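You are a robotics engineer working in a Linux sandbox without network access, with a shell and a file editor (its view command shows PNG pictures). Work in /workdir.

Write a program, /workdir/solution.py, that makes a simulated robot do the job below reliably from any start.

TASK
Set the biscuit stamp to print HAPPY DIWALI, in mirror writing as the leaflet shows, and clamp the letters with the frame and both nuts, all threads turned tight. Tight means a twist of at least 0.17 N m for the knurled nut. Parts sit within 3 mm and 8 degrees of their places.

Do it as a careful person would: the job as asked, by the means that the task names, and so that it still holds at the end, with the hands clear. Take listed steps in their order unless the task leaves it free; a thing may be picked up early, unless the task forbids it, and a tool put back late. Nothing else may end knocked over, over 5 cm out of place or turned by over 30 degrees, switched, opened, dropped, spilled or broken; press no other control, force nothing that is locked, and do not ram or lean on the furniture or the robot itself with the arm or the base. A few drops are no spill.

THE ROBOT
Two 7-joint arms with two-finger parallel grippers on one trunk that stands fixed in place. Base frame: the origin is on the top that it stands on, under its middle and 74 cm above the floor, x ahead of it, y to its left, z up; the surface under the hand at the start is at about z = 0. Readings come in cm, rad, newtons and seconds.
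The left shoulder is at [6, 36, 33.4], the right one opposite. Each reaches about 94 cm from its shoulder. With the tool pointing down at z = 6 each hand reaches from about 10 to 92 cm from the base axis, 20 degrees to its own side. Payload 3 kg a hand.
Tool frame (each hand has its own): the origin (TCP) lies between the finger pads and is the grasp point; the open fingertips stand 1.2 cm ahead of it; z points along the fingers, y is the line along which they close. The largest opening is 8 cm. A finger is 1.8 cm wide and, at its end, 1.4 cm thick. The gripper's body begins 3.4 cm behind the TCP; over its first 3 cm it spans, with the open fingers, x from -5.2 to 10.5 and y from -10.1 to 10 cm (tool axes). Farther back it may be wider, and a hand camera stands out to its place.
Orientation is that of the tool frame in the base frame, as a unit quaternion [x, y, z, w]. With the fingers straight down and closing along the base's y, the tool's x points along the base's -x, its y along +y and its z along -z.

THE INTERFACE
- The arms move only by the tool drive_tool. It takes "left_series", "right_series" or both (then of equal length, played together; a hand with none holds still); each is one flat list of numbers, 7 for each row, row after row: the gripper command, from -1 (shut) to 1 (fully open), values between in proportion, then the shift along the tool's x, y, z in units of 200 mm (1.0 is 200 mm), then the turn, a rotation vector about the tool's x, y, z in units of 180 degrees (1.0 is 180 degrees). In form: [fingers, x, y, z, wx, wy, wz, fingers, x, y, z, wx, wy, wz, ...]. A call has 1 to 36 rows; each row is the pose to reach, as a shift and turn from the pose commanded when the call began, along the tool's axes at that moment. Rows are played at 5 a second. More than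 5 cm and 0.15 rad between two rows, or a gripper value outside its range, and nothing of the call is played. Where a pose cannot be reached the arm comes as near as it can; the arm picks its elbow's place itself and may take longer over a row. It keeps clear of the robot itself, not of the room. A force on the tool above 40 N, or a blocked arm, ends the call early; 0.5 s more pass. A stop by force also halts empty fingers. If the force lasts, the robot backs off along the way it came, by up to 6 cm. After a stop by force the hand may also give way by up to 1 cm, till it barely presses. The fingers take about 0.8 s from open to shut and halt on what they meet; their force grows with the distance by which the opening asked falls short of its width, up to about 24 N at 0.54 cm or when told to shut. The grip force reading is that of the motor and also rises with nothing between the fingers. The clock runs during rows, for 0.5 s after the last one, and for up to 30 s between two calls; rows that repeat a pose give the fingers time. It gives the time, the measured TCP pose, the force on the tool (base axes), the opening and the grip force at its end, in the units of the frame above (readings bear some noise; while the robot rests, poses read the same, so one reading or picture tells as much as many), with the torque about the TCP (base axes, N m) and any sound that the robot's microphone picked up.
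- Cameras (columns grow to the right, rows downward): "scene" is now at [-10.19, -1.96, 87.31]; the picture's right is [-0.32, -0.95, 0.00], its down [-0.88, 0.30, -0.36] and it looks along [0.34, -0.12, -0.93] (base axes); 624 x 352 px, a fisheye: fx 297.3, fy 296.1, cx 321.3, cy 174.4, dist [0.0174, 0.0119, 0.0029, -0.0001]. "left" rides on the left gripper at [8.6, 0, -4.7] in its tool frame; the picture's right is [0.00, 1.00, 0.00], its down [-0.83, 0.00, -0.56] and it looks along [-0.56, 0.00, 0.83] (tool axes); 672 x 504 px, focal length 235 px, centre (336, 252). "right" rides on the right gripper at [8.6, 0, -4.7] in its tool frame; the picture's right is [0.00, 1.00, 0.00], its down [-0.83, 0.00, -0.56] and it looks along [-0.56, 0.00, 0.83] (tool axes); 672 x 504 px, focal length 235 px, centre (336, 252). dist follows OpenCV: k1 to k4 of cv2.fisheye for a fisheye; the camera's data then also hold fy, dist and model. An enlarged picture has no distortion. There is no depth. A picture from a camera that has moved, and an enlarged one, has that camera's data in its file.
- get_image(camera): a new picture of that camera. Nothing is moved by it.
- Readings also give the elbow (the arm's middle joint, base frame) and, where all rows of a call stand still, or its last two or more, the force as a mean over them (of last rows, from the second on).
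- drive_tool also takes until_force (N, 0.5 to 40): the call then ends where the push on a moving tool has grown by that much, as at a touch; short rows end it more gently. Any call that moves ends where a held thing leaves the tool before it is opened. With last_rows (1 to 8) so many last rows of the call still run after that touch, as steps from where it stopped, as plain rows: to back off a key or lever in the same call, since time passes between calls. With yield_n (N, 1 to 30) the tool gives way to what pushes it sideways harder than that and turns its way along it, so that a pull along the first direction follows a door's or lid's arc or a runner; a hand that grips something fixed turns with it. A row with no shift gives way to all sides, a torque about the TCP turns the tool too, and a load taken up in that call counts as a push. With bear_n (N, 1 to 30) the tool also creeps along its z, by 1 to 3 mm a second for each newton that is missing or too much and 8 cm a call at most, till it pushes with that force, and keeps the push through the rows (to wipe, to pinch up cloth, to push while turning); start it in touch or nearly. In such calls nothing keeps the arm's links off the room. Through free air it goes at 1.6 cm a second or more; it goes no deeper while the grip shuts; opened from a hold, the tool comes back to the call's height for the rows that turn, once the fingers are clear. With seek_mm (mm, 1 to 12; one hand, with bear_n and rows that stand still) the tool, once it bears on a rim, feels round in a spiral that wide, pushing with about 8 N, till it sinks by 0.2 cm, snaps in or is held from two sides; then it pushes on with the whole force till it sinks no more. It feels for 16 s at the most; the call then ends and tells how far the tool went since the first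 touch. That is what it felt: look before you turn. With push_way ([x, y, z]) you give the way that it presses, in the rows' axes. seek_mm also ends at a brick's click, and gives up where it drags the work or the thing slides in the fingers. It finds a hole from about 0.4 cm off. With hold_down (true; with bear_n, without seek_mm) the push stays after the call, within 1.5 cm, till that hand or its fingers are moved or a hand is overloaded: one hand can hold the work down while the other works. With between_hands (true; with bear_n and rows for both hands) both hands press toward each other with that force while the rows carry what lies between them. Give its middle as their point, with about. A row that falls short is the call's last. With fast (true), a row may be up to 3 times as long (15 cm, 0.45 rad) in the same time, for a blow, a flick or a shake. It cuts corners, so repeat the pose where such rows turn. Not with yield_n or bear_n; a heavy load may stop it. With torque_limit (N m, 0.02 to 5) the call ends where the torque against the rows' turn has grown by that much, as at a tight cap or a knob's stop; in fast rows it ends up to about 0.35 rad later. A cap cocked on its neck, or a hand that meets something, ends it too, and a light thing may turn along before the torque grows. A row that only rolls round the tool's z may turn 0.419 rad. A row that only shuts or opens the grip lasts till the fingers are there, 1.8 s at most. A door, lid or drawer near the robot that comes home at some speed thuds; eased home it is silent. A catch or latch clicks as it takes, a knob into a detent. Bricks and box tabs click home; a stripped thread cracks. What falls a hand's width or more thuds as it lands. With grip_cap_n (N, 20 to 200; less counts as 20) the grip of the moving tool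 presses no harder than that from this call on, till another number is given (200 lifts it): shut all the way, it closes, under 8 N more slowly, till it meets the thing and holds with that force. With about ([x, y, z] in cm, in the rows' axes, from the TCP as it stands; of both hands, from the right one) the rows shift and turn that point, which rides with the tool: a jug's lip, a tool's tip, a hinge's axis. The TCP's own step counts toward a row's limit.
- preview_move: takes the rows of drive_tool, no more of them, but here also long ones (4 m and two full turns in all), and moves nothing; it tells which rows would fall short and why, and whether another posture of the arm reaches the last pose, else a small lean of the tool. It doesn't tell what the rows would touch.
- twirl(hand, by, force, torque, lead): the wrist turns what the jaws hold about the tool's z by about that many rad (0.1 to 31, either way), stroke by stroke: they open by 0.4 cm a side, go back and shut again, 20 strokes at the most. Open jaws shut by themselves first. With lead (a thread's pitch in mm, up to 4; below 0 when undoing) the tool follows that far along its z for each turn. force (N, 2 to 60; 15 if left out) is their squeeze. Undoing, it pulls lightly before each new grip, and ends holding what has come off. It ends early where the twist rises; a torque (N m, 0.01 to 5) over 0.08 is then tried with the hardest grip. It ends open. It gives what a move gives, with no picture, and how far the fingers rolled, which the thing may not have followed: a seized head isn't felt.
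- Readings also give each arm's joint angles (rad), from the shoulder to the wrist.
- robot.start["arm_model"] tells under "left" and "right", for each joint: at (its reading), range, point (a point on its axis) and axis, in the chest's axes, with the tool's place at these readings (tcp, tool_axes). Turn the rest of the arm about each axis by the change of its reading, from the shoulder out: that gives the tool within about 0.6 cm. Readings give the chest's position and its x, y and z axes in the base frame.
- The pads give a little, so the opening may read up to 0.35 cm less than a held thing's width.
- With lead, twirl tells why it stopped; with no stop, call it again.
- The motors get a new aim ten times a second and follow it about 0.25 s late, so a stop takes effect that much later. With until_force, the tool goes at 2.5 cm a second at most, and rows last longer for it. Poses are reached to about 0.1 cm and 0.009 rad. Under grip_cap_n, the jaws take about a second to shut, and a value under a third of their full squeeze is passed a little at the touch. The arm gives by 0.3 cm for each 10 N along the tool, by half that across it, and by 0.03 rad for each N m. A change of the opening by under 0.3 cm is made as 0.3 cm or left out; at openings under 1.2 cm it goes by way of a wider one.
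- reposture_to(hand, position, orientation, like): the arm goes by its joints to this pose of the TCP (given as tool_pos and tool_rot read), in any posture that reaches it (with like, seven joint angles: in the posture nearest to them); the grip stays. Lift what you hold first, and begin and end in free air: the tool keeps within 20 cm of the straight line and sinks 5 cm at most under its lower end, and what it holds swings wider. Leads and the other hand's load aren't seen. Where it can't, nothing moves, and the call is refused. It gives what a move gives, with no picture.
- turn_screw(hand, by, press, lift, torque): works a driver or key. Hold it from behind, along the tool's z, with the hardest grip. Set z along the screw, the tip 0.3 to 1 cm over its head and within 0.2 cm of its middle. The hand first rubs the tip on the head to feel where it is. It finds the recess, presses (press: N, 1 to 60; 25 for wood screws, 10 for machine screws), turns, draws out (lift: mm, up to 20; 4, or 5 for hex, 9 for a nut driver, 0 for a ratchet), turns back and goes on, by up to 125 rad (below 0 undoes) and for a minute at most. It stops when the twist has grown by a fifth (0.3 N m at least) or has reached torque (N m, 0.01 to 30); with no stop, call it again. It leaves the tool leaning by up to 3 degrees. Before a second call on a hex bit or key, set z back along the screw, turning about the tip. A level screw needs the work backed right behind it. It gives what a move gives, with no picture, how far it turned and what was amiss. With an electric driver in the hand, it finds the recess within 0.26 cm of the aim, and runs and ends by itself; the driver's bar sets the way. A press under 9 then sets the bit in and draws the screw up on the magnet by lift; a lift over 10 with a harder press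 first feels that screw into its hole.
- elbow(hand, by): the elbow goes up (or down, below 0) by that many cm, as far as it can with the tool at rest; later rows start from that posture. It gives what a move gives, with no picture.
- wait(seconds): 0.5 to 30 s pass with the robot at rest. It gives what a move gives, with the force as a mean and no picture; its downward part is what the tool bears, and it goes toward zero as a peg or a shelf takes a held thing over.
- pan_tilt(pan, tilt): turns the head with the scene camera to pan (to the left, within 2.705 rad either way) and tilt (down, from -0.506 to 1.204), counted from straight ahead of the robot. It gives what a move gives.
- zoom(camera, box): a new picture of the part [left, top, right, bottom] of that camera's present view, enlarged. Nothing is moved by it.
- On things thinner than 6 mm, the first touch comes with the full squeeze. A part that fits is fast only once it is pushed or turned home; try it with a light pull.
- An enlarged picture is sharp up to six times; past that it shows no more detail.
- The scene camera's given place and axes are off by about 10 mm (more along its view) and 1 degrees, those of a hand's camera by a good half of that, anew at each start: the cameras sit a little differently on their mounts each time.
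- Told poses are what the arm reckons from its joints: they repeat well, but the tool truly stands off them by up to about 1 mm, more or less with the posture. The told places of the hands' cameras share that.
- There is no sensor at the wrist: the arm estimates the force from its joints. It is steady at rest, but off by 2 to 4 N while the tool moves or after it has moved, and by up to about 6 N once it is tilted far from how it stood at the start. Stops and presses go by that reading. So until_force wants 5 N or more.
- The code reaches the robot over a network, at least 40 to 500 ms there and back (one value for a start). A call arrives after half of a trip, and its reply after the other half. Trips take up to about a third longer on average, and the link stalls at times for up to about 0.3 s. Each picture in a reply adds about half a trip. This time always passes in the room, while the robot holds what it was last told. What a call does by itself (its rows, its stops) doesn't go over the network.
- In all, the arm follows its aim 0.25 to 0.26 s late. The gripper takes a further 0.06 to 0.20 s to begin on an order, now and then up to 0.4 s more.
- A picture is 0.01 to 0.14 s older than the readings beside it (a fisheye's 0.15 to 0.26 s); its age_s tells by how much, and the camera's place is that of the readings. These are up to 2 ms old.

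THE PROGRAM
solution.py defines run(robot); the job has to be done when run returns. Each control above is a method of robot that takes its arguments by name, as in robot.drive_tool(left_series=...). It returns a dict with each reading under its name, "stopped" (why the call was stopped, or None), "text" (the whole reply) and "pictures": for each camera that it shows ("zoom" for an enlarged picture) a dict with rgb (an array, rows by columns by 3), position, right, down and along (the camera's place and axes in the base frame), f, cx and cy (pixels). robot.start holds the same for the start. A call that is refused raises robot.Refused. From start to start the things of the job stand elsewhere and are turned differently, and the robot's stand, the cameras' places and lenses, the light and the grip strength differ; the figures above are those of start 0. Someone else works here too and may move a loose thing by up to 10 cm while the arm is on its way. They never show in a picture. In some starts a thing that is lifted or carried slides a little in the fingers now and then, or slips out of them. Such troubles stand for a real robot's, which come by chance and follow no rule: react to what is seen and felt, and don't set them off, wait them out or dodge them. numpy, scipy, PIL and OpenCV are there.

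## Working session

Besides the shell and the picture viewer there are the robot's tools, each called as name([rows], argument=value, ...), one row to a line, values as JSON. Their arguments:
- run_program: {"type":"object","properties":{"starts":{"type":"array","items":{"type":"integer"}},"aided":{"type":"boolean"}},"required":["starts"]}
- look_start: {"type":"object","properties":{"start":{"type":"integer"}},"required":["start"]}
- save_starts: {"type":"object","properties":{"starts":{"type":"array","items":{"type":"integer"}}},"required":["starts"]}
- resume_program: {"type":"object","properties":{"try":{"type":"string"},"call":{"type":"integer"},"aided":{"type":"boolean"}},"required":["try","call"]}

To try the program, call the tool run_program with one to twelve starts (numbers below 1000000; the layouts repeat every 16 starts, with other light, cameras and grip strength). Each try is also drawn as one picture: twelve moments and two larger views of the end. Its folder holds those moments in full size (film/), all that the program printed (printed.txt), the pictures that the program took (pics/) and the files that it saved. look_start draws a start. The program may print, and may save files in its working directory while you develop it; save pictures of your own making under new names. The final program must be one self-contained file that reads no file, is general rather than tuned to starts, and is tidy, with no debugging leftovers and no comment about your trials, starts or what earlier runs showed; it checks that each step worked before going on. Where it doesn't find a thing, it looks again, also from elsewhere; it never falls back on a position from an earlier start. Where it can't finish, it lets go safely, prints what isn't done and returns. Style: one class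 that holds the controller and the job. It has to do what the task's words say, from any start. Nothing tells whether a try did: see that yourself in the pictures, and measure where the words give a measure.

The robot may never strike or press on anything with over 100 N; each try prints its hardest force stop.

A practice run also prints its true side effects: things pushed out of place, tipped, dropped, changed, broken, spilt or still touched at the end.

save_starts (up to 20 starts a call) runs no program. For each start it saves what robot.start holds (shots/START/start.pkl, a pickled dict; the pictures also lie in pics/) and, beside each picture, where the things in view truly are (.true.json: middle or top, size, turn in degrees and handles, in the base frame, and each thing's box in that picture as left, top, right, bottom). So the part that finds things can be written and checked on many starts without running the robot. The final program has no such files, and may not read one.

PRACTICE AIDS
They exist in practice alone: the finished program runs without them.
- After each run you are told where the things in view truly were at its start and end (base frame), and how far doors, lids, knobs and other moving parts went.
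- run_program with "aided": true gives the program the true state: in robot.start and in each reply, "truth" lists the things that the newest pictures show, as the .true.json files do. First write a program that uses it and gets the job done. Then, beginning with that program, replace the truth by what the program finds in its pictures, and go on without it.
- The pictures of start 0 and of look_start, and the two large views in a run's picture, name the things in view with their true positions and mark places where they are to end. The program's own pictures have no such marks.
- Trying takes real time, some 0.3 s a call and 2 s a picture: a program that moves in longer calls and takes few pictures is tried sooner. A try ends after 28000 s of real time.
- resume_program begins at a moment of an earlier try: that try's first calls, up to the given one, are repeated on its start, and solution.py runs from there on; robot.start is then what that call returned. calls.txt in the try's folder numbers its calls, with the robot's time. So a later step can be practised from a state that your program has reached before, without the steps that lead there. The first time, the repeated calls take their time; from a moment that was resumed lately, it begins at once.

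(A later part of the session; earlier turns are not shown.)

```bash
cd /workdir; ls; wc -l dev/src/*.py; cat dev/src/a_geometry.py dev/src/b_robot.py dev/src/c_parts.py
```

```text
data
dev
pics
runs
shots
solution.py
start0
  140 dev/src/a_geometry.py
  138 dev/src/b_robot.py
  188 dev/src/c_parts.py
  280 dev/src/d_vision.py
  268 dev/src/e_motion.py
  318 dev/src/f_perceive.py
  425 dev/src/g_job.py
 1757 total
"""Sets a biscuit stamp to print HAPPY DIWALI and clamps it with its frame and two nuts.

Lengths are in cm, angles in rad. A pose is a 4 x 4 matrix. A part is a convex prism,
given by its lower and its upper ring of corners.
"""
from functools import partial
from heapq import heappop, heappush
from itertools import product
from types import SimpleNamespace as Record

import cv2
import numpy as np
from scipy.spatial.transform import Rotation

DEG = np.pi / 180
HANDS = ("left", "right")


def note(*what):
    pass


# ---------------------------------------------------------------- geometry

def pose(at=(0, 0, 0), turn=(0, 0, 0)):
    out = np.eye(4)
    out[:3, :3] = cv2.Rodrigues(np.asarray(turn, float))[0]
    out[:3, 3] = at
    return out


def level(x, y, z=0.0, yaw=0.0):
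    return pose((x, y, z), (0, 0, yaw))


def inverse(place):
    out = np.eye(4)
    out[:3, :3] = place[:3, :3].T
    out[:3, 3] = -place[:3, :3].T @ place[:3, 3]
    return out


def carry(place, points):
    return np.asarray(points, float) @ place[:3, :3].T + place[:3, 3]


def raised(place, height):
    return pose((0, 0, height)) @ place


def yaw_of(place):
    return np.arctan2(place[1, 0], place[0, 0])


def tilt_of(place):
    return np.arccos(np.clip(place[2, 2], -1, 1))


def turn_between(one, other):
    return Rotation.from_matrix(one[:3, :3].T @ other[:3, :3]).as_rotvec()


def apart(one, other):
    """Distance and angle between two poses."""
    return np.linalg.norm(one[:3, 3] - other[:3, 3]), np.linalg.norm(turn_between(one, other))


def fingers_down(yaw, pitch=0.0):
    """A tool that points down with its camera toward yaw; a positive pitch lifts the camera."""
    return level(0, 0, 0, yaw) @ pose(turn=(np.pi, 0, 0)) @ pose(turn=(0, pitch, 0))


def prism(outline, low, high):
    return np.stack([np.c_[outline, np.full(len(outline), z)] for z in (low, high)])


def slab(half_x, half_y, low, high, x=0.0, y=0.0):
    corners = np.array([(-1, -1), (1, -1), (1, 1), (-1, 1)]) * (half_x, half_y) + (x, y)
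    return prism(corners, low, high)


def disc(radius, low, high, x=0.0, y=0.0, sides=24):
    angles = np.arange(sides) * 2 * np.pi / sides
    return prism(np.c_[x + radius * np.cos(angles), y + radius * np.sin(angles)], low, high)


def skin(part, step):
    """Points spread over the faces of a four-sided part."""
    sides = part[0, 1] - part[0, 0], part[0, 3] - part[0, 0], part[1, 0] - part[0, 0]
    ticks = [np.linspace(0, 1, int(np.linalg.norm(side) / step) + 2) for side in sides]
    grid = np.array([p for p in product(*ticks) if min(p) == 0 or max(p) == 1])
    return part[0, 0] + grid @ np.array(sides)


def boxes(place, parts, rounding=0.0):
    """Obstacles, one row each: middle, axes, half sizes and the radius of the edges."""
    low = np.array([part.min((0, 1)) for part in parts])
    high = np.array([part.max((0, 1)) for part in parts])
    return np.c_[carry(place, (low + high) / 2), np.tile(place[:3, :3].ravel(), (len(parts), 1)),
                 np.maximum((high - low) / 2 - rounding, 0), np.full(len(parts), rounding)]


def ball_boxes(balls):
    return np.c_[balls[:, :3], np.tile(np.eye(3).ravel(), (len(balls), 1)),
                 np.zeros((len(balls), 3)), balls[:, 3]]


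def gap(balls, obstacles, enough=3.0):
    """Room between each set of balls (..., n, xyzr) and the obstacles, up to enough."""
    flat = balls.reshape(-1, 4)
    room = np.full(len(flat), float(enough))
    axes = obstacles[:, 3:12].reshape(-1, 3, 3)
    extent = np.einsum("nij,nj->ni", abs(axes), obstacles[:, 12:15]) + obstacles[:, 15:] + enough
    low, high = flat[:, :3] - flat[:, 3:], flat[:, :3] + flat[:, 3:]
    near = ((obstacles[:, :3] + extent > low.min(0)) & (obstacles[:, :3] - extent < high.max(0)))
    for k in np.flatnonzero(near.all(1)):
        beyond = abs((flat[:, :3] - obstacles[k, :3]) @ axes[k]) - obstacles[k, 12:15]
        outside = np.maximum(beyond, 0)
        distance = np.sqrt(np.einsum("ij,ij->i", outside, outside))
        inside = distance == 0
        distance[inside] = beyond[inside].max(1)
        room = np.minimum(room, distance - obstacles[k, 15] - flat[:, 3])
    return room.reshape(balls.shape[:-1]).min(-1)


def with_radius(points, radius):
    return np.c_[points, np.full(len(points), radius)]


def carry_balls(place, balls):
    return np.c_[carry(place, balls[:, :3]), balls[:, 3]]



def cheapest(plans):
    return min(filter(None, plans), key=lambda plan: plan.cost, default=None)


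def among(item, items):
    return any(item is other for other in items)

# ---------------------------------------------------------------- the robot's build

UPPER_ARM = np.array([8.25, 0, 31.6])
FOREARM = np.array([-8.25, 0, 38.4])
WRIST = np.array([-8.8, 0, 20.7])
FINGERTIP = 1.2
FINGER_HALF_WIDTH = 0.9
HAND_CAMERA = pose((8.6, 0, -4.7), (0, -34.1 * DEG, 0)) @ level(0, 0, 0, 90 * DEG)
HAND_PICTURE = np.array([672, 504])
HAND_FOCUS = 235

# Balls (x, y, z, radius) that cover the links: shoulder, upper arm, both halves of the
# forearm, wrist and flange.
LINK_BALLS = [np.array(balls, float) for balls in (
    [(0, -7, 0, 6.5), (0, 7, 0, 6.5), (0, 0, 0, 6.5), (0, -2.5, -7, 6.3), (0, 0, -14, 6)],
    [(0, 0, 8, 6.5), (0, 0, 14, 6), (0, 0, 20, 6), (3, 1.5, 26, 6.3), (8.25, -5.3, 31.6, 6.3),
     (8.25, 5.3, 31.6, 6.3), (8.25, 0, 31.6, 6.3)],
    [(-5, -1.5, 5.5, 6.3), (-8.25, 0, 11, 6), (-8.25, 0, 16, 5.8)],
    [(0, 3.5, -19, 4.5), (0, 7, -14, 3.5), (0, 8.5, -9.5, 3.5), (0, 8.5, -5, 4), (0, 8, 0, 5.2),
     (0, 4, 0, 5.2)],
    [(0, 0, 0, 5.5), (-4.4, 0, 0, 5), (-8.8, 0, -3.5, 5), (-8.8, 0, 2, 4.8)],
    [(0, 0, -13, 4.7), (0, -6, -12.5, 3), (0, 6, -12.5, 3)])]
ARM_POST = [disc(7, -7, 19)]
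ARM_FOOT = [slab(8, 9.5, -2, 3, x=-7.5), slab(6, 6.5, 0, 12, x=-8)]
MAST = [slab(2.2, 2.2, 0, 45, x=-1), slab(9, 5, 40, 95, x=-7), slab(8.5, 3, 9.3, 11.7, x=-1.5)]
MAST_FOOT = [slab(5, 5, -5, 10)]
HAND_BODY = [slab(2.2, 10.1, -5.5, -3.6), slab(3.2, 10.2, -10, -5.5),
             slab(4.25, 2.4, -7.5, -3.6, x=6.25), slab(1.1, 3, -8.5, -4.5, x=-4.1)]


def finger_parts(opening):
    parts = []
    for side in (1, -1):
        shank = slab(1.0, 0.7, -3.6, -0.9, y=side * (opening / 2 + 1.0))
        shank[0, :, 1] += side * 1.0
        parts += [slab(FINGER_HALF_WIDTH, 0.7, -0.9, FINGERTIP, y=side * (opening / 2 + 0.7)),
                  shank]
    return parts


BODY_BALLS = with_radius(np.vstack([skin(part, 1.8) for part in HAND_BODY]), 0.4)
FINGER_BALLS = with_radius(np.vstack([skin(part, step) for part, step in
                                      zip(finger_parts(0)[:2], (0.4, 1.1))]), 0.0)


def hand_balls(opening):
    finger = FINGER_BALLS + (0, opening / 2, 0, 0)
    return np.vstack([finger, finger * (1, -1, 1, 1), BODY_BALLS])


def rough_hand_balls(opening):
    y = opening / 2
    return np.array([(0, k * 3.5, -6.8, 3.7) for k in range(-2, 3)] + [
        (5.5, 0, -5.5, 2.8), (8.4, 0, -5.5, 3.0), (-3.5, 0, -6.5, 2.5), (0, y + 0.7, 0.1, 1.4),
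        (0, -y - 0.7, 0.1, 1.4), (0, y + 1.5, -2.3, 1.3), (0, -y - 1.5, -2.3, 1.3)])


def spin(axis, angles):
    """Rotation matrices about y (axis 1) or z (axis 2)."""
    i, j = (axis + 1) % 3, (axis + 2) % 3
    out = np.zeros(np.shape(angles) + (3, 3))
    out[..., axis, axis] = 1
    out[..., i, i] = out[..., j, j] = np.cos(angles)
    out[..., j, i] = np.sin(angles)
    out[..., i, j] = -out[..., j, i]
    return out


def link_frames(arm, joints):
    """Axes and origin of each link in LINK_BALLS, for rows of joint angles."""
    q = (np.atleast_2d(joints) * arm.signs).T
    turret = spin(2, q[0])
    upper = turret @ spin(1, q[1]) @ spin(2, q[2])
    fore = upper @ spin(1, q[3])
    roll = fore @ spin(2, q[4])
    bend = roll @ spin(1, q[5])
    shoulder = np.tile(arm.shoulder, (q.shape[1], 1))
    elbow = shoulder + upper @ UPPER_ARM
    wrist = elbow + fore @ FOREARM
    return [(turret, shoulder), (upper, shoulder), (fore, elbow), (roll, wrist), (bend, wrist),
            (bend @ spin(2, q[6]), wrist + bend @ WRIST)]


def riding(frame, balls):
    axes, origin = frame
    points = balls[:, :3] @ axes.transpose(0, 2, 1) + origin[:, None]
    return np.concatenate([points, np.broadcast_to(balls[:, 3:], points.shape[:2] + (1,))], 2)


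def arm_balls(arm, frames, links=range(6)):
    return np.concatenate([riding(frames[k], LINK_BALLS[k] * (1, arm.signs[0], 1, 1))
                           for k in links], 1)


def solve_arm(arm, tool):
    """Joint angles that put the tool there, for a sweep of the last joint."""
    q7 = np.arange(*arm.limits[6], 0.04) * arm.signs[6]
    bend = tool[:3, :3] @ spin(2, -q7)
    span = np.einsum("nji,nj->ni", bend, tool[:3, 3] - bend @ WRIST - arm.shoulder)
    upper, fore = np.linalg.norm(UPPER_ARM), np.linalg.norm(FOREARM)
    straight = np.arctan2(UPPER_ARM[0], UPPER_ARM[2]) - np.arctan2(FOREARM[0], FOREARM[2])
    with np.errstate(invalid="ignore"):
        q4 = straight + np.arccos(((span ** 2).sum(1) - upper ** 2 - fore ** 2) / (2 * upper * fore))
        along = (spin(1, -q4) @ UPPER_ARM + FOREARM)
        swing = np.arccos(along[:, 2] / np.hypot(span[:, 0], span[:, 2]))
    found = []
    for side in (1, -1):
        q6 = np.arctan2(-span[:, 0], span[:, 2]) + side * swing
        seen = np.einsum("nij,nj->ni", spin(1, q6), span) * np.sign(along[:, :1])
        q5 = np.arctan2(-seen[:, 1], seen[:, 0])
        m = bend @ spin(1, -q6) @ spin(2, -q5) @ spin(1, -q4)
        for s in (1, -1):
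            found.append(np.c_[np.arctan2(s * m[:, 1, 2], s * m[:, 0, 2]),
                               s * np.arccos(np.clip(m[:, 2, 2], -1, 1)),
                               np.arctan2(s * m[:, 2, 1], -s * m[:, 2, 0]), q4, q5, q6, q7])
    joints = np.vstack(found) * arm.signs
    joints = joints[np.isfinite(joints).all(1)]
    joints = (joints - arm.limits[:, 0]) % (2 * np.pi) + arm.limits[:, 0]
    return joints[limit_room(arm, joints) > 0.03]


def limit_room(arm, joints):
    return np.minimum(joints - arm.limits[:, 0], arm.limits[:, 1] - joints).min(-1)


def tool_of(arm, joints):
    axes, origin = link_frames(arm, joints)[-1]
    out = pose(origin[0])
    out[:3, :3] = axes[0]
    return out


def awkwardness(arm, joints):
    """Low for a posture with the elbow up and every joint well inside its range."""
    tight = np.maximum(0.35 - limit_room(arm, joints), 0)
    return 0.25 * (joints[..., 2] ** 2 + joints[..., 4] ** 2) + 25 * tight ** 2



# ---------------------------------------------------------------- the things of the job

BLOCK_TOP = 2.4
POCKET_FLOOR = 1.8
STUD_TIP = 3.7
STUD_SPACING = 14.4
NUT_START = 3.4
NUT_HOME = 2.8
THREAD = 0.1
TIGHT = 0.22
TILE_TOP = 2.4
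TRAY_FLOOR = 0.4

# Where each part belongs in the block's frame, in the leaflet's order. A part's origin is the
# middle of its underside. A nut's stroke runs between the yaws that keep the fingers off the tiles.
TILE_SEATS = [Record(kind="tile", letter=letter,
                     place=level(((len(word) - 1) / 2 - k) * 1.76, row, POCKET_FLOOR))
              for word, row in (("HAPPY", 2.2), ("DIWALI", -2.2)) for k, letter in enumerate(word)]
FRAME_SEAT = Record(kind="frame", letter=None, place=level(0, 0, BLOCK_TOP))
NUT_SEATS = [Record(kind="nut", letter=None, place=level(side * STUD_SPACING / 2, 0, NUT_START),
                    outward=np.arctan2(0, side), stroke=np.array(yaws) * DEG)
             for side, yaws in ((1, (42, -18)), (-1, (198, 138)))]

# How far above its seat a part begins to be guided, and the shifts to try when it catches there.
ENTRY = {"tile": BLOCK_TOP - POCKET_FLOOR, "frame": 1.5, "nut": STUD_TIP - NUT_START}
SEARCH_OFFSETS = [[(0, 0), (0.09, 0), (-0.09, 0)],
                  [(0, 0.08), (0, -0.08), (0.18, 0), (-0.18, 0)],
                  [(0.1, 0.1), (-0.1, 0.1), (-0.1, -0.1), (0.1, -0.1), (0.28, 0), (-0.28, 0)]]

# Openings: how much the fingers open to let go, and how wide they stand on and off a nut.
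RELEASE = 0.7
NUT_HELD = 2.15
NUT_CLEAR = 3.05

# The mirrored letters, as the middle lines of their strokes.
STROKES = {
    "A": [[(-.49, -.6), (0, .6), (.49, -.6)], [(-.33, -.21), (.33, -.21)]],
    "D": [[(.4, -.6), (.4, .6), (-.08, .6), (-.45, .3), (-.45, -.3), (-.08, -.6), (.4, -.6)]],
    "E": [[(-.42, .6), (.39, .6), (.39, -.6), (-.42, -.6)], [(.39, 0), (-.3, 0)]],
    "H": [[(-.41, -.6), (-.41, .6)], [(.41, -.6), (.41, .6)], [(-.41, 0), (.41, 0)]],
    "I": [[(0, -.6), (0, .6)]],
    "L": [[(.39, .6), (.39, -.6), (-.42, -.6)]],
    "P": [[(.4, -.6), (.4, .6), (-.14, .6), (-.43, .42), (-.43, .1), (-.14, -.08), (.4, -.08)]],
    "T": [[(-.48, .6), (.48, .6)], [(0, .6), (0, -.6)]],
    "W": [[(-.54, .6), (-.29, -.6), (0, .25), (.29, -.6), (.54, .6)]],
    "Y": [[(-.47, .6), (0, 0), (.47, .6)], [(0, 0), (0, -.6)]]}


def stroke(start, end):
    heading = np.arctan2(end[1] - start[1], end[0] - start[0])
    angles = heading + np.pi * np.r_[1.5:2.6:1 / 3, 0.5:1.6:1 / 3]
    ring = 0.105 * np.c_[np.cos(angles), np.sin(angles)]
    return prism(ring + np.repeat([end, start], 4, 0), 2.13, 2.43)


def outline_model(parts, colour, step, facing=False):
    """Points along the edges of the parts; the colour channel is higher inside than outside."""
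    points, along = [], []
    for low, high in parts:
        for a, b in zip(np.r_[low, high, low],
                        np.r_[np.roll(low, 1, 0), np.roll(high, 1, 0), high]):
            length = np.linalg.norm(b - a)
            count = max(round(length / step), int(length > 0.05))
            points += [a + (b - a) * (k + 0.5) / count for k in range(count)]
            along += [(b - a) / max(length, 0.05)] * count
    return Record(parts=parts, colour=colour, facing=facing, points=np.array(points),
                  along=np.array(along))


def tray_walls(half_x):
    return ([slab(half_x, 0.2, 0, 1.4, y=side * 11.3) for side in (1, -1)]
            + [slab(0.2, 11.5, 0, 1.4, x=side * (half_x - 0.2)) for side in (1, -1)]
            + [slab(half_x, 11.5, -1, TRAY_FLOOR)])


SOLIDS = {
    "tile": [slab(0.75, 1.2, 0.05, 0.58), slab(0.75, 0.95, 0.58, 2.1), slab(0.55, 0.72, 2.1, TILE_TOP)],
    "nut": [disc(1.25, 0, 1.05)],
    "frame": [slab(6.2, 1.14, 0, 0.4), slab(1.55, 0.44, 0.4, 1.4)] + [
        part for side in (1, -1) for part in (slab(6.2, 0.47, 0, 0.4, y=side * 3.73),
                                              slab(0.425, 4.2, 0, 0.4, x=side * 5.775),
                                              slab(1.3, 1.5, 0, 0.4, x=side * 7.3))]}
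OUTSIDES = {
    "tile": with_radius(np.vstack([skin(part, 1.0) for part in SOLIDS["tile"][:2]]), 0.0),
    "nut": with_radius(disc(1.25, 0, 1.05, sides=10).reshape(-1, 3), 0.0),
    "frame": with_radius(np.vstack([skin(part, 2.0)[::2] for part in SOLIDS["frame"]]), 0.0)}
BLOCK_SOLIDS = [slab(8.8, 4.6, 0, BLOCK_TOP)] + [
    slab(0.3, 0.3, BLOCK_TOP, STUD_TIP, x=seat.place[0, 3]) for seat in NUT_SEATS]
RAILS = [slab(0.45, 4.7, 0, 1.6, x=side * 3.05, y=5.65) for side in (1, -1)]
TRAYS = [Record(half=(half_x, 11.5), solids=tray_walls(half_x) + extras,
                outline=outline_model([slab(half_x - 0.1, 11.4, 1.3, 1.4)], "red", 0.4))
         for half_x, extras in ((9.25, []), (10.75, RAILS))]
LEAF = slab(21, 0.3, 0, 28.2)
LEAVES = [pose((0, side * 9.65, 0), (side * 20 * DEG, 0, 0)) for side in (1, -1)]
LEAFLET_PARTS = [carry(leaf, LEAF) for leaf in LEAVES]

RAIL_OUTLINE = outline_model(RAILS, "any", 0.4)
LEAFLET_OUTLINE = outline_model([carry(LEAVES[1], slab(21, 0.02, 0, 28.2))], "red", 1.0)
BLOCK_OUTLINE = outline_model(BLOCK_SOLIDS[:1], "yellow", 0.25)
ROUGH_BLOCK_OUTLINE = outline_model(BLOCK_SOLIDS[:1], "wood", 0.5)
POCKET_OUTLINE = outline_model([slab(0.805, 1.24, BLOCK_TOP, BLOCK_TOP, *seat.place[:2, 3])
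                                for seat in TILE_SEATS], "dark", 0.4, facing=True)
OUTLINES = {"tile": [outline_model(SOLIDS["tile"][:2], "any", 0.15)],
            "nut": [outline_model([disc(1.235, 0, 1.02)], "brass", 0.3),
                    outline_model([disc(0.33, 1.02, 1.02, sides=12)], "dark", 0.3)],
            "frame": [outline_model(SOLIDS["frame"], "teal", 0.3)]}
LETTERS = {letter: outline_model([stroke(a, b) for line in lines for a, b in zip(line, line[1:])],
                                 "red", 0.12) for letter, lines in STROKES.items()}

# The turns in which a part can come to rest, each with the degrees of yaw that look different.
RESTS = {"tile": [((0, 0, 0), 180), ((0, 90 * DEG, 0), 360), ((99 * DEG, 0, 0), 360),
                  ((np.pi, 0, 0), 180)],
         "nut": [((0, 0, 0), 10), ((90 * DEG, 0, 0), 360)]}


def outlines_of(thing):
    return OUTLINES[thing.kind] + ([LETTERS[thing.letter]] if thing.letter else [])


def corners_of(kind, place):
    return carry(place, np.vstack([part.reshape(-1, 3) for part in SOLIDS[kind]]))


def lowest(kind, place):
    return corners_of(kind, place)[:, 2].min()


def middle_of(thing):
    corners = corners_of(thing.kind, thing.place)
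    return (corners.min(0) + corners.max(0)) / 2


def boxes_of(kind, place):
    if kind == "nut":
        return np.vstack([boxes(place @ level(0, 0, 0, k * np.pi / 4), [slab(1.2, 0.5, 0, 1.05)])
                          for k in range(4)])
    return boxes(place, SOLIDS[kind])


def name_of(thing):
    return f"{thing.letter or ''} {thing.kind}".strip()


def pinch(yaw, pitch, height):
    """A tool over the origin with the lowest edge of its fingertips at that height."""
    lift = FINGER_HALF_WIDTH * abs(np.sin(pitch)) + 0.5 * np.cos(pitch)
    return raised(fingers_down(yaw, pitch), height + lift) @ pose((0, 0, 0.5 - FINGERTIP))


def grips_on(thing, square):
    """Ways to take a part: square to it, as its seat needs, or any that will move it."""
    pitches = (0, 10, -10, 20, -20, 30, -30, 40)
    if tilt_of(thing.place) < 30 * DEG:
        stand = thing.place
        yaws, heights = {"tile": ((0, 180) if square else range(0, 360, 15), (0.85, 1.15, 1.5)),
                         "nut": (range(0, 360, 15), (0.2, 0.55)),
                         "frame": ((90, 270) if square else (0, 90, 180, 270), (0.6,))}[thing.kind]
        shifts = (-0.25, 0.25) if square and thing.kind == "tile" else (0,)
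        ways = [(yaw, pitch, shift, abs(pitch) / 20 + (thing.kind == "tile" and yaw % 90 > 0))
                for yaw, pitch, shift in product(yaws, pitches, shifts)]
    elif square:
        return
    else:
        # A fallen part is best taken aslant from its top end, so that it can be stood up.
        heading = thing.place[:2, 2 if abs(thing.place[2, 2]) < 0.8 else 0]
        stand = level(*middle_of(thing)[:2], lowest(thing.kind, thing.place),
                      np.arctan2(heading[1], heading[0]))
        shift, heights = 0.5 * (thing.kind == "tile"), (0.2, 0.6)
        ways = [(180, 40, shift, 0), (0, -30, shift, 0)] + [
            (yaw, pitch, 0, 8 + abs(pitch) / 20) for yaw, pitch in product(range(0, 360, 30), pitches)]
    corners = corners_of(thing.kind, inverse(stand) @ thing.place)
    for (yaw, pitch, shift, cost), height, play in product(ways, heights, (1.0, 0.55)):
        tool = level(shift, 0) @ pinch(yaw * DEG, pitch * DEG, height)
        width = 2 * abs(corners[corners[:, 2] > height] @ tool[:3, 1]).max()
        place = thing.place
        if thing.kind == "nut" and stand is place:
            place = place @ level(0, 0, 0, yaw * DEG)
        yield Record(thing=thing, tool=stand @ tool, held=inverse(stand @ tool) @ place, width=width,
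                     opening=width + play, cost=cost + 1.5 * (height - heights[0] + 1 - play))


def seatings(seat):
    """The poses, in the block's frame, in which a part may go to its seat."""
    turns = [0, np.pi] if seat.letter in (None, "H", "I") else [0]
    start = seat.stroke.mean() if seat.kind == "nut" else 0
    return [seat.place @ level(0, 0, 0, start + turn) for turn in turns]
```

```bash
cd /workdir; cat dev/src/e_motion.py
```

```text
# ---------------------------------------------------------------- the robot at work

class Stamper:
    """The controller and the job. A step that goes wrong raises RuntimeError."""

    def __init__(self, robot):
        self.robot = robot
        self.readings = robot.start
        self.arms = []
        for name in HANDS:
            model = robot.start["arm_model"][name]
            arm = Record(name=name, limits=np.array(model["range"]), load=None, opening=8.0,
                         shoulder=np.add(model["point"][1], robot.start["chest position"]),
                         signs=np.resize([np.sign(model["axis"][0][2]), 1], 7), parked=False)
            arm.aim = self.tool(arm)
            self.arms.append(arm)
        self.mounts = {name: np.eye(4) for name in (*HANDS, "scene")}
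        self.tints = {}
        self.calibrated = self.inspected = False
        self.block = self.leaflet = None
        self.trays, self.things, self.seated, self.tight = [], [], [], []
        self.walls = np.array([[0, -52], [68, 52]], float)
        self.cloth = np.zeros((0, 16))
        self.bare, self.unseen, self.lost_at = None, [], None

    # ------------------------------------------------------------ readings

    def read(self, arm, what):
        return np.array(self.readings[f"{arm.name}_{what}"], float)

    def tool(self, arm):
        return pose(self.read(arm, "tool_pos"),
                    Rotation.from_quat(self.read(arm, "tool_rot")).as_rotvec())

    def joints(self, arm):
        return self.read(arm, "joint angles")

    def width(self, arm):
        return float(self.read(arm, "gripper_width"))

    def other(self, arm):
        return self.arms[arm is self.arms[0]]

    # ------------------------------------------------------------ short moves

    def drive(self, arm, rows, **options):
        """Plays (opening, pose) rows and tells whether the call was stopped."""
        series = []
        for opening, goal in rows:
            series += [opening / 4 - 1, *(inverse(arm.aim) @ goal)[:3, 3] / 20,
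                       *turn_between(arm.aim, goal) / np.pi]
        self.readings = self.robot.drive_tool(
            **{f"{arm.name}_series": [float(value) for value in series]}, **options)
        arm.opening, arm.aim = rows[-1]
        arm.parked = False
        stopped = self.readings["stopped"]
        distance, angle = apart(arm.aim, self.tool(arm))
        if stopped or distance > 0.6 or angle > 0.05:
            arm.aim = self.tool(arm)
            if not stopped:
                raise RuntimeError(f"the {arm.name} hand fell short of its aim")
        self.check_load(arm)
        return bool(stopped)

    def check_load(self, arm):
        if arm.load and self.width(arm) < 0.3:
            name, arm.load, self.lost_at = name_of(arm.load), None, self.tool(arm)[:3, 3]
            raise RuntimeError(f"the {name} slipped out of the {arm.name} hand")

    def line(self, arm, goal, opening, step):
        distance, angle = apart(arm.aim, goal)
        count = int(min(max(distance / step, angle / 0.1), 32)) + 1
        shift, turn = goal[:3, 3] - arm.aim[:3, 3], turn_between(arm.aim, goal)
        opening = arm.opening if opening is None else opening
        return [(opening, pose(shift * k / count) @ arm.aim @ pose(turn=turn * k / count))
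                for k in range(1, count + 1)]

    def move(self, arm, goal, opening=None, step=1.5, rest=1):
        rows = self.line(arm, goal, opening, step)
        if self.drive(arm, rows + rows[-1:] * rest):
            raise RuntimeError(f"the {arm.name} hand was stopped: {self.readings['stopped']}")

    def feel(self, arm, goal, step=0.45, force=7.0, near=0.15):
        """Goes toward the goal and tells whether it met something before it was near. The force
        reading is rough while the arm moves, so a touch counts only once it repeats."""
        left = np.inf
        while self.drive(arm, self.line(arm, goal, None, step), until_force=force):
            before, left = left, apart(self.tool(arm), goal)[0]
            note("stop", left, self.read(arm, "force"), self.readings["stopped"][:60])
            if left < near or left > before - 0.1:
                return left >= near
        return False

    def set_fingers(self, arm, opening):
        self.drive(arm, [(opening, arm.aim)])

    def true_up(self, arm, goal):
        """The aim that brings the tool to the goal, given how it now misses its aim."""
        miss = arm.aim[:3, 3] - self.tool(arm)[:3, 3]
        return pose(miss) @ goal @ pose(turn=turn_between(self.tool(arm), arm.aim))

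    # ------------------------------------------------------------ obstacles

    def body_balls(self, arm, joints=None):
        frames = link_frames(arm, self.joints(arm) if joints is None else joints)
        return np.vstack([*arm_balls(arm, frames), *riding(frames[-1], rough_hand_balls(arm.opening))])

    def tall_obstacles(self):
        (_, right), (front, left) = self.walls
        found = [boxes(np.eye(4), [slab(50, 150, 0, 150, x=front + 50),
                                   slab(150, 50, 0, 150, y=right - 50),
                                   slab(150, 50, 0, 150, y=left + 50), slab(150, 150, -50, 0)]),
                 boxes(np.eye(4), MAST, 1), boxes(np.eye(4), MAST_FOOT, 4.5), self.cloth]
        if self.leaflet is not None:
            found += [boxes(self.leaflet @ leaf, [LEAF]) for leaf in LEAVES]
        return np.vstack(found)

    def low_obstacles(self, without=()):
        found = [boxes(level(*arm.shoulder[:2]), parts, rounding) for arm in self.arms
                 for parts, rounding in ((ARM_POST, 7), (ARM_FOOT, 2))]
        found += [boxes(tray.place, tray.solids) for tray in self.trays]
        if self.block is not None:
            found.append(boxes(self.block, BLOCK_SOLIDS))
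        for thing in self.things:
            if not among(thing, without):
                found.append(boxes_of(thing.kind, thing.place))
        found += [boxes_of(seat.kind, self.block @ seat.place) for seat in self.seated]
        return np.vstack(found)

    def obstacles(self, without=()):
        return np.vstack([self.tall_obstacles(), self.low_obstacles(without)])

    def room_for_hand(self, tools, opening, obstacles):
        balls = hand_balls(opening)
        return gap(np.array([carry_balls(tool, balls) for tool in tools]), obstacles, 1.5)

    def room_for_arm(self, arm, joints, obstacles, beside, opening=None):
        """Room around the links in each posture; with an opening, around the hand as well."""
        frames = link_frames(arm, joints)
        hand = rough_hand_balls(opening or 3.0)
        if arm.load and opening is not None:
            hand = np.vstack([hand, carry_balls(arm.load.held, OUTSIDES[arm.load.kind])])
        hand = riding(frames[-1], hand)
        links = arm_balls(arm, frames, range(1, 6))
        whole = np.concatenate([links, hand], 1)
        room = np.minimum(gap(links if opening is None else whole, obstacles),
                          gap(whole, ball_boxes(beside)))
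        outer = np.concatenate([arm_balls(arm, frames, (4, 5)), hand], 1)[:, :, None]
        inner = arm_balls(arm, frames, (0, 1))[:, None]
        own = np.linalg.norm(outer[..., :3] - inner[..., :3], axis=3) - outer[..., 3] - inner[..., 3]
        return np.minimum(room, own.min((1, 2)) - 3)

    # ------------------------------------------------------------ long moves

    def posture(self, arm, stops, obstacles, beside=None):
        """The best postures in which the tool can go through these poses, or None."""
        if beside is None:
            beside = self.body_balls(self.other(arm), self.other(arm).rest)
        chain, cost = [], 0.03 * max(-stops[0][1, 3] * np.sign(arm.shoulder[1]), 0)
        for stop in stops:
            joints = solve_arm(arm, stop)
            if not len(joints):
                return None
            if not chain:
                chain.append(joints[np.argsort(awkwardness(arm, joints))[:160:2]])
                cost += 0.08 * abs(chain[0] - self.joints(arm)).sum(1)
            else:
                roll = turn_between(tool_of(arm, chain[-1][0]), stop)[2] * arm.signs[6]
                steps = abs(chain[-1][:, None] + np.eye(7)[6] * roll - joints) * (0.3, 1, 0.3, 1, 1, 1, 2)
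                chain.append(joints[steps.sum(2).argmin(1)])
                cost += np.where(steps.max(2).min(1) < 0.45, 0, np.inf)
            room = self.room_for_arm(arm, chain[-1], obstacles, beside)
            elbow = link_frames(arm, chain[-1])[2][1][:, 1]
            to_wall = np.minimum(elbow - self.walls[0, 1], self.walls[1, 1] - elbow)
            strain = awkwardness(arm, chain[-1]) + 0.3 * (3 - room) + 0.1 * np.maximum(22 - to_wall, 0)
            cost += np.where(room > 1.0, strain, np.inf) / len(stops)
            if not np.isfinite(cost).any():
                return None
        return Record(arm=arm, stops=stops, joints=np.array(chain)[:, cost.argmin()], cost=cost.min())

    def leg_is_free(self, arm, one, two, room_in):
        """Whether a straight line of the joints is clear. Near its ends it may be as tight as they are."""
        share = np.linspace(0, 1, 8 + int(abs(two - one).max() * 14))[:, None]
        joints = one + share * (two - one)
        path = link_frames(arm, joints)[-1][1]
        if (np.linalg.norm(path - path[0] - share * (path[-1] - path[0]), axis=1).max() > 17
                or path[:, 2].min() < min(path[0, 2], path[-1, 2]) - 4):
            return False
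        room = room_in(joints)
        needed = np.min([room[end] - 0.2 + 0.25 * np.linalg.norm(path - path[end], axis=1)
                         for end in (0, -1)], 0)
        return (room >= np.minimum(needed, 1.8)).all()

    def route(self, arm, goal, refused):
        """Postures to pass on the way to the goal: the shortest way over a growing, random road map."""
        room_in = partial(self.room_for_arm, arm, obstacles=self.obstacles(), opening=self.width(arm),
                          beside=self.body_balls(self.other(arm)))
        nodes, free, chance = [self.joints(arm), goal], {}, np.random.default_rng(len(refused))
        for spread in np.linspace(2, 14, 16):
            fringe, reached = [(0.0, 0.0, [0])], set()
            while fringe:
                _, cost, path = heappop(fringe)
                last, leg = path[-1], tuple(path[-2:])
                if last in reached:
                    continue
                if last and leg not in free:
                    free[leg] = (tuple(nodes[leg[0]].round(1)), tuple(nodes[last])) not in refused and (
                        self.leg_is_free(arm, nodes[leg[0]], nodes[last], room_in))
                if last and not free[leg]:
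                    continue
                if last == 1:
                    return [nodes[k] for k in path[1:]]
                reached.add(last)
                for k in set(range(len(nodes))) - reached:
                    far = cost + 1 + abs(nodes[k] - nodes[last]).max()
                    heappush(fringe, (far + abs(nodes[k] - goal).max(), far, path + [k]))
            for one, two in product((nodes[0], goal), (nodes[0], goal) * 2 + (arm.rest,) * 2):
                guess = one + chance.random() * (two - one)
                shift = chance.normal((0, 0, 7), (spread, spread, 4))
                joints = solve_arm(arm, pose(shift) @ tool_of(arm, guess))
                joints = joints[np.argsort(abs(joints - guess).sum(1) + awkwardness(arm, joints))[:1]]
                if len(joints) and room_in(joints)[0] > 1.8:
                    nodes.append(joints[0])
        raise RuntimeError(f"no free way for the {arm.name} arm")

    def swing(self, arm, goal):
        refused = set()
        while len(refused) < 6:
            for joints in self.route(arm, goal, refused):
                tool = tool_of(arm, joints)
                try:
                    self.readings = self.robot.reposture_to(
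                        hand=arm.name, position=tool[:3, 3].tolist(), like=joints.tolist(),
                        orientation=Rotation.from_matrix(tool[:3, :3]).as_quat().tolist())
                except self.robot.Refused:
                    refused.add((tuple(self.joints(arm).round(1)), tuple(joints)))
                    break
                arm.aim, arm.parked = self.tool(arm) if self.readings["stopped"] else tool, False
                self.check_load(arm)
                if self.readings["stopped"]:
                    raise RuntimeError(f"the {arm.name} arm was stopped: {self.readings['stopped']}")
            else:
                return
        raise RuntimeError(f"the {arm.name} arm can't get there")

    def park(self, arm):
        if not arm.parked:
            self.swing(arm, arm.rest)
            arm.parked = True

    def travel(self, plan):
        """Brings the planned arm to its first stop, with the other arm out of the way."""
        self.park(self.other(plan.arm))
        self.swing(plan.arm, plan.joints[0])

    def rise(self):
        """Takes both hands straight up and back, before anything is known of the table."""
        for arm in self.arms:
            rest = level(42, arm.shoulder[1], 50) @ fingers_down(np.pi)
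            joints = solve_arm(arm, rest)
            arm.rest = joints[awkwardness(arm, joints).argmin()]
            self.move(arm, raised(arm.aim, max(38 - arm.aim[2, 3], 0)), step=4, rest=0)
            self.move(arm, level(40, *arm.aim[1:3, 3]) @ pose(turn=turn_between(np.eye(4), arm.aim)),
                      step=4, rest=0)
        for arm in self.arms:
            self.park(arm)
```

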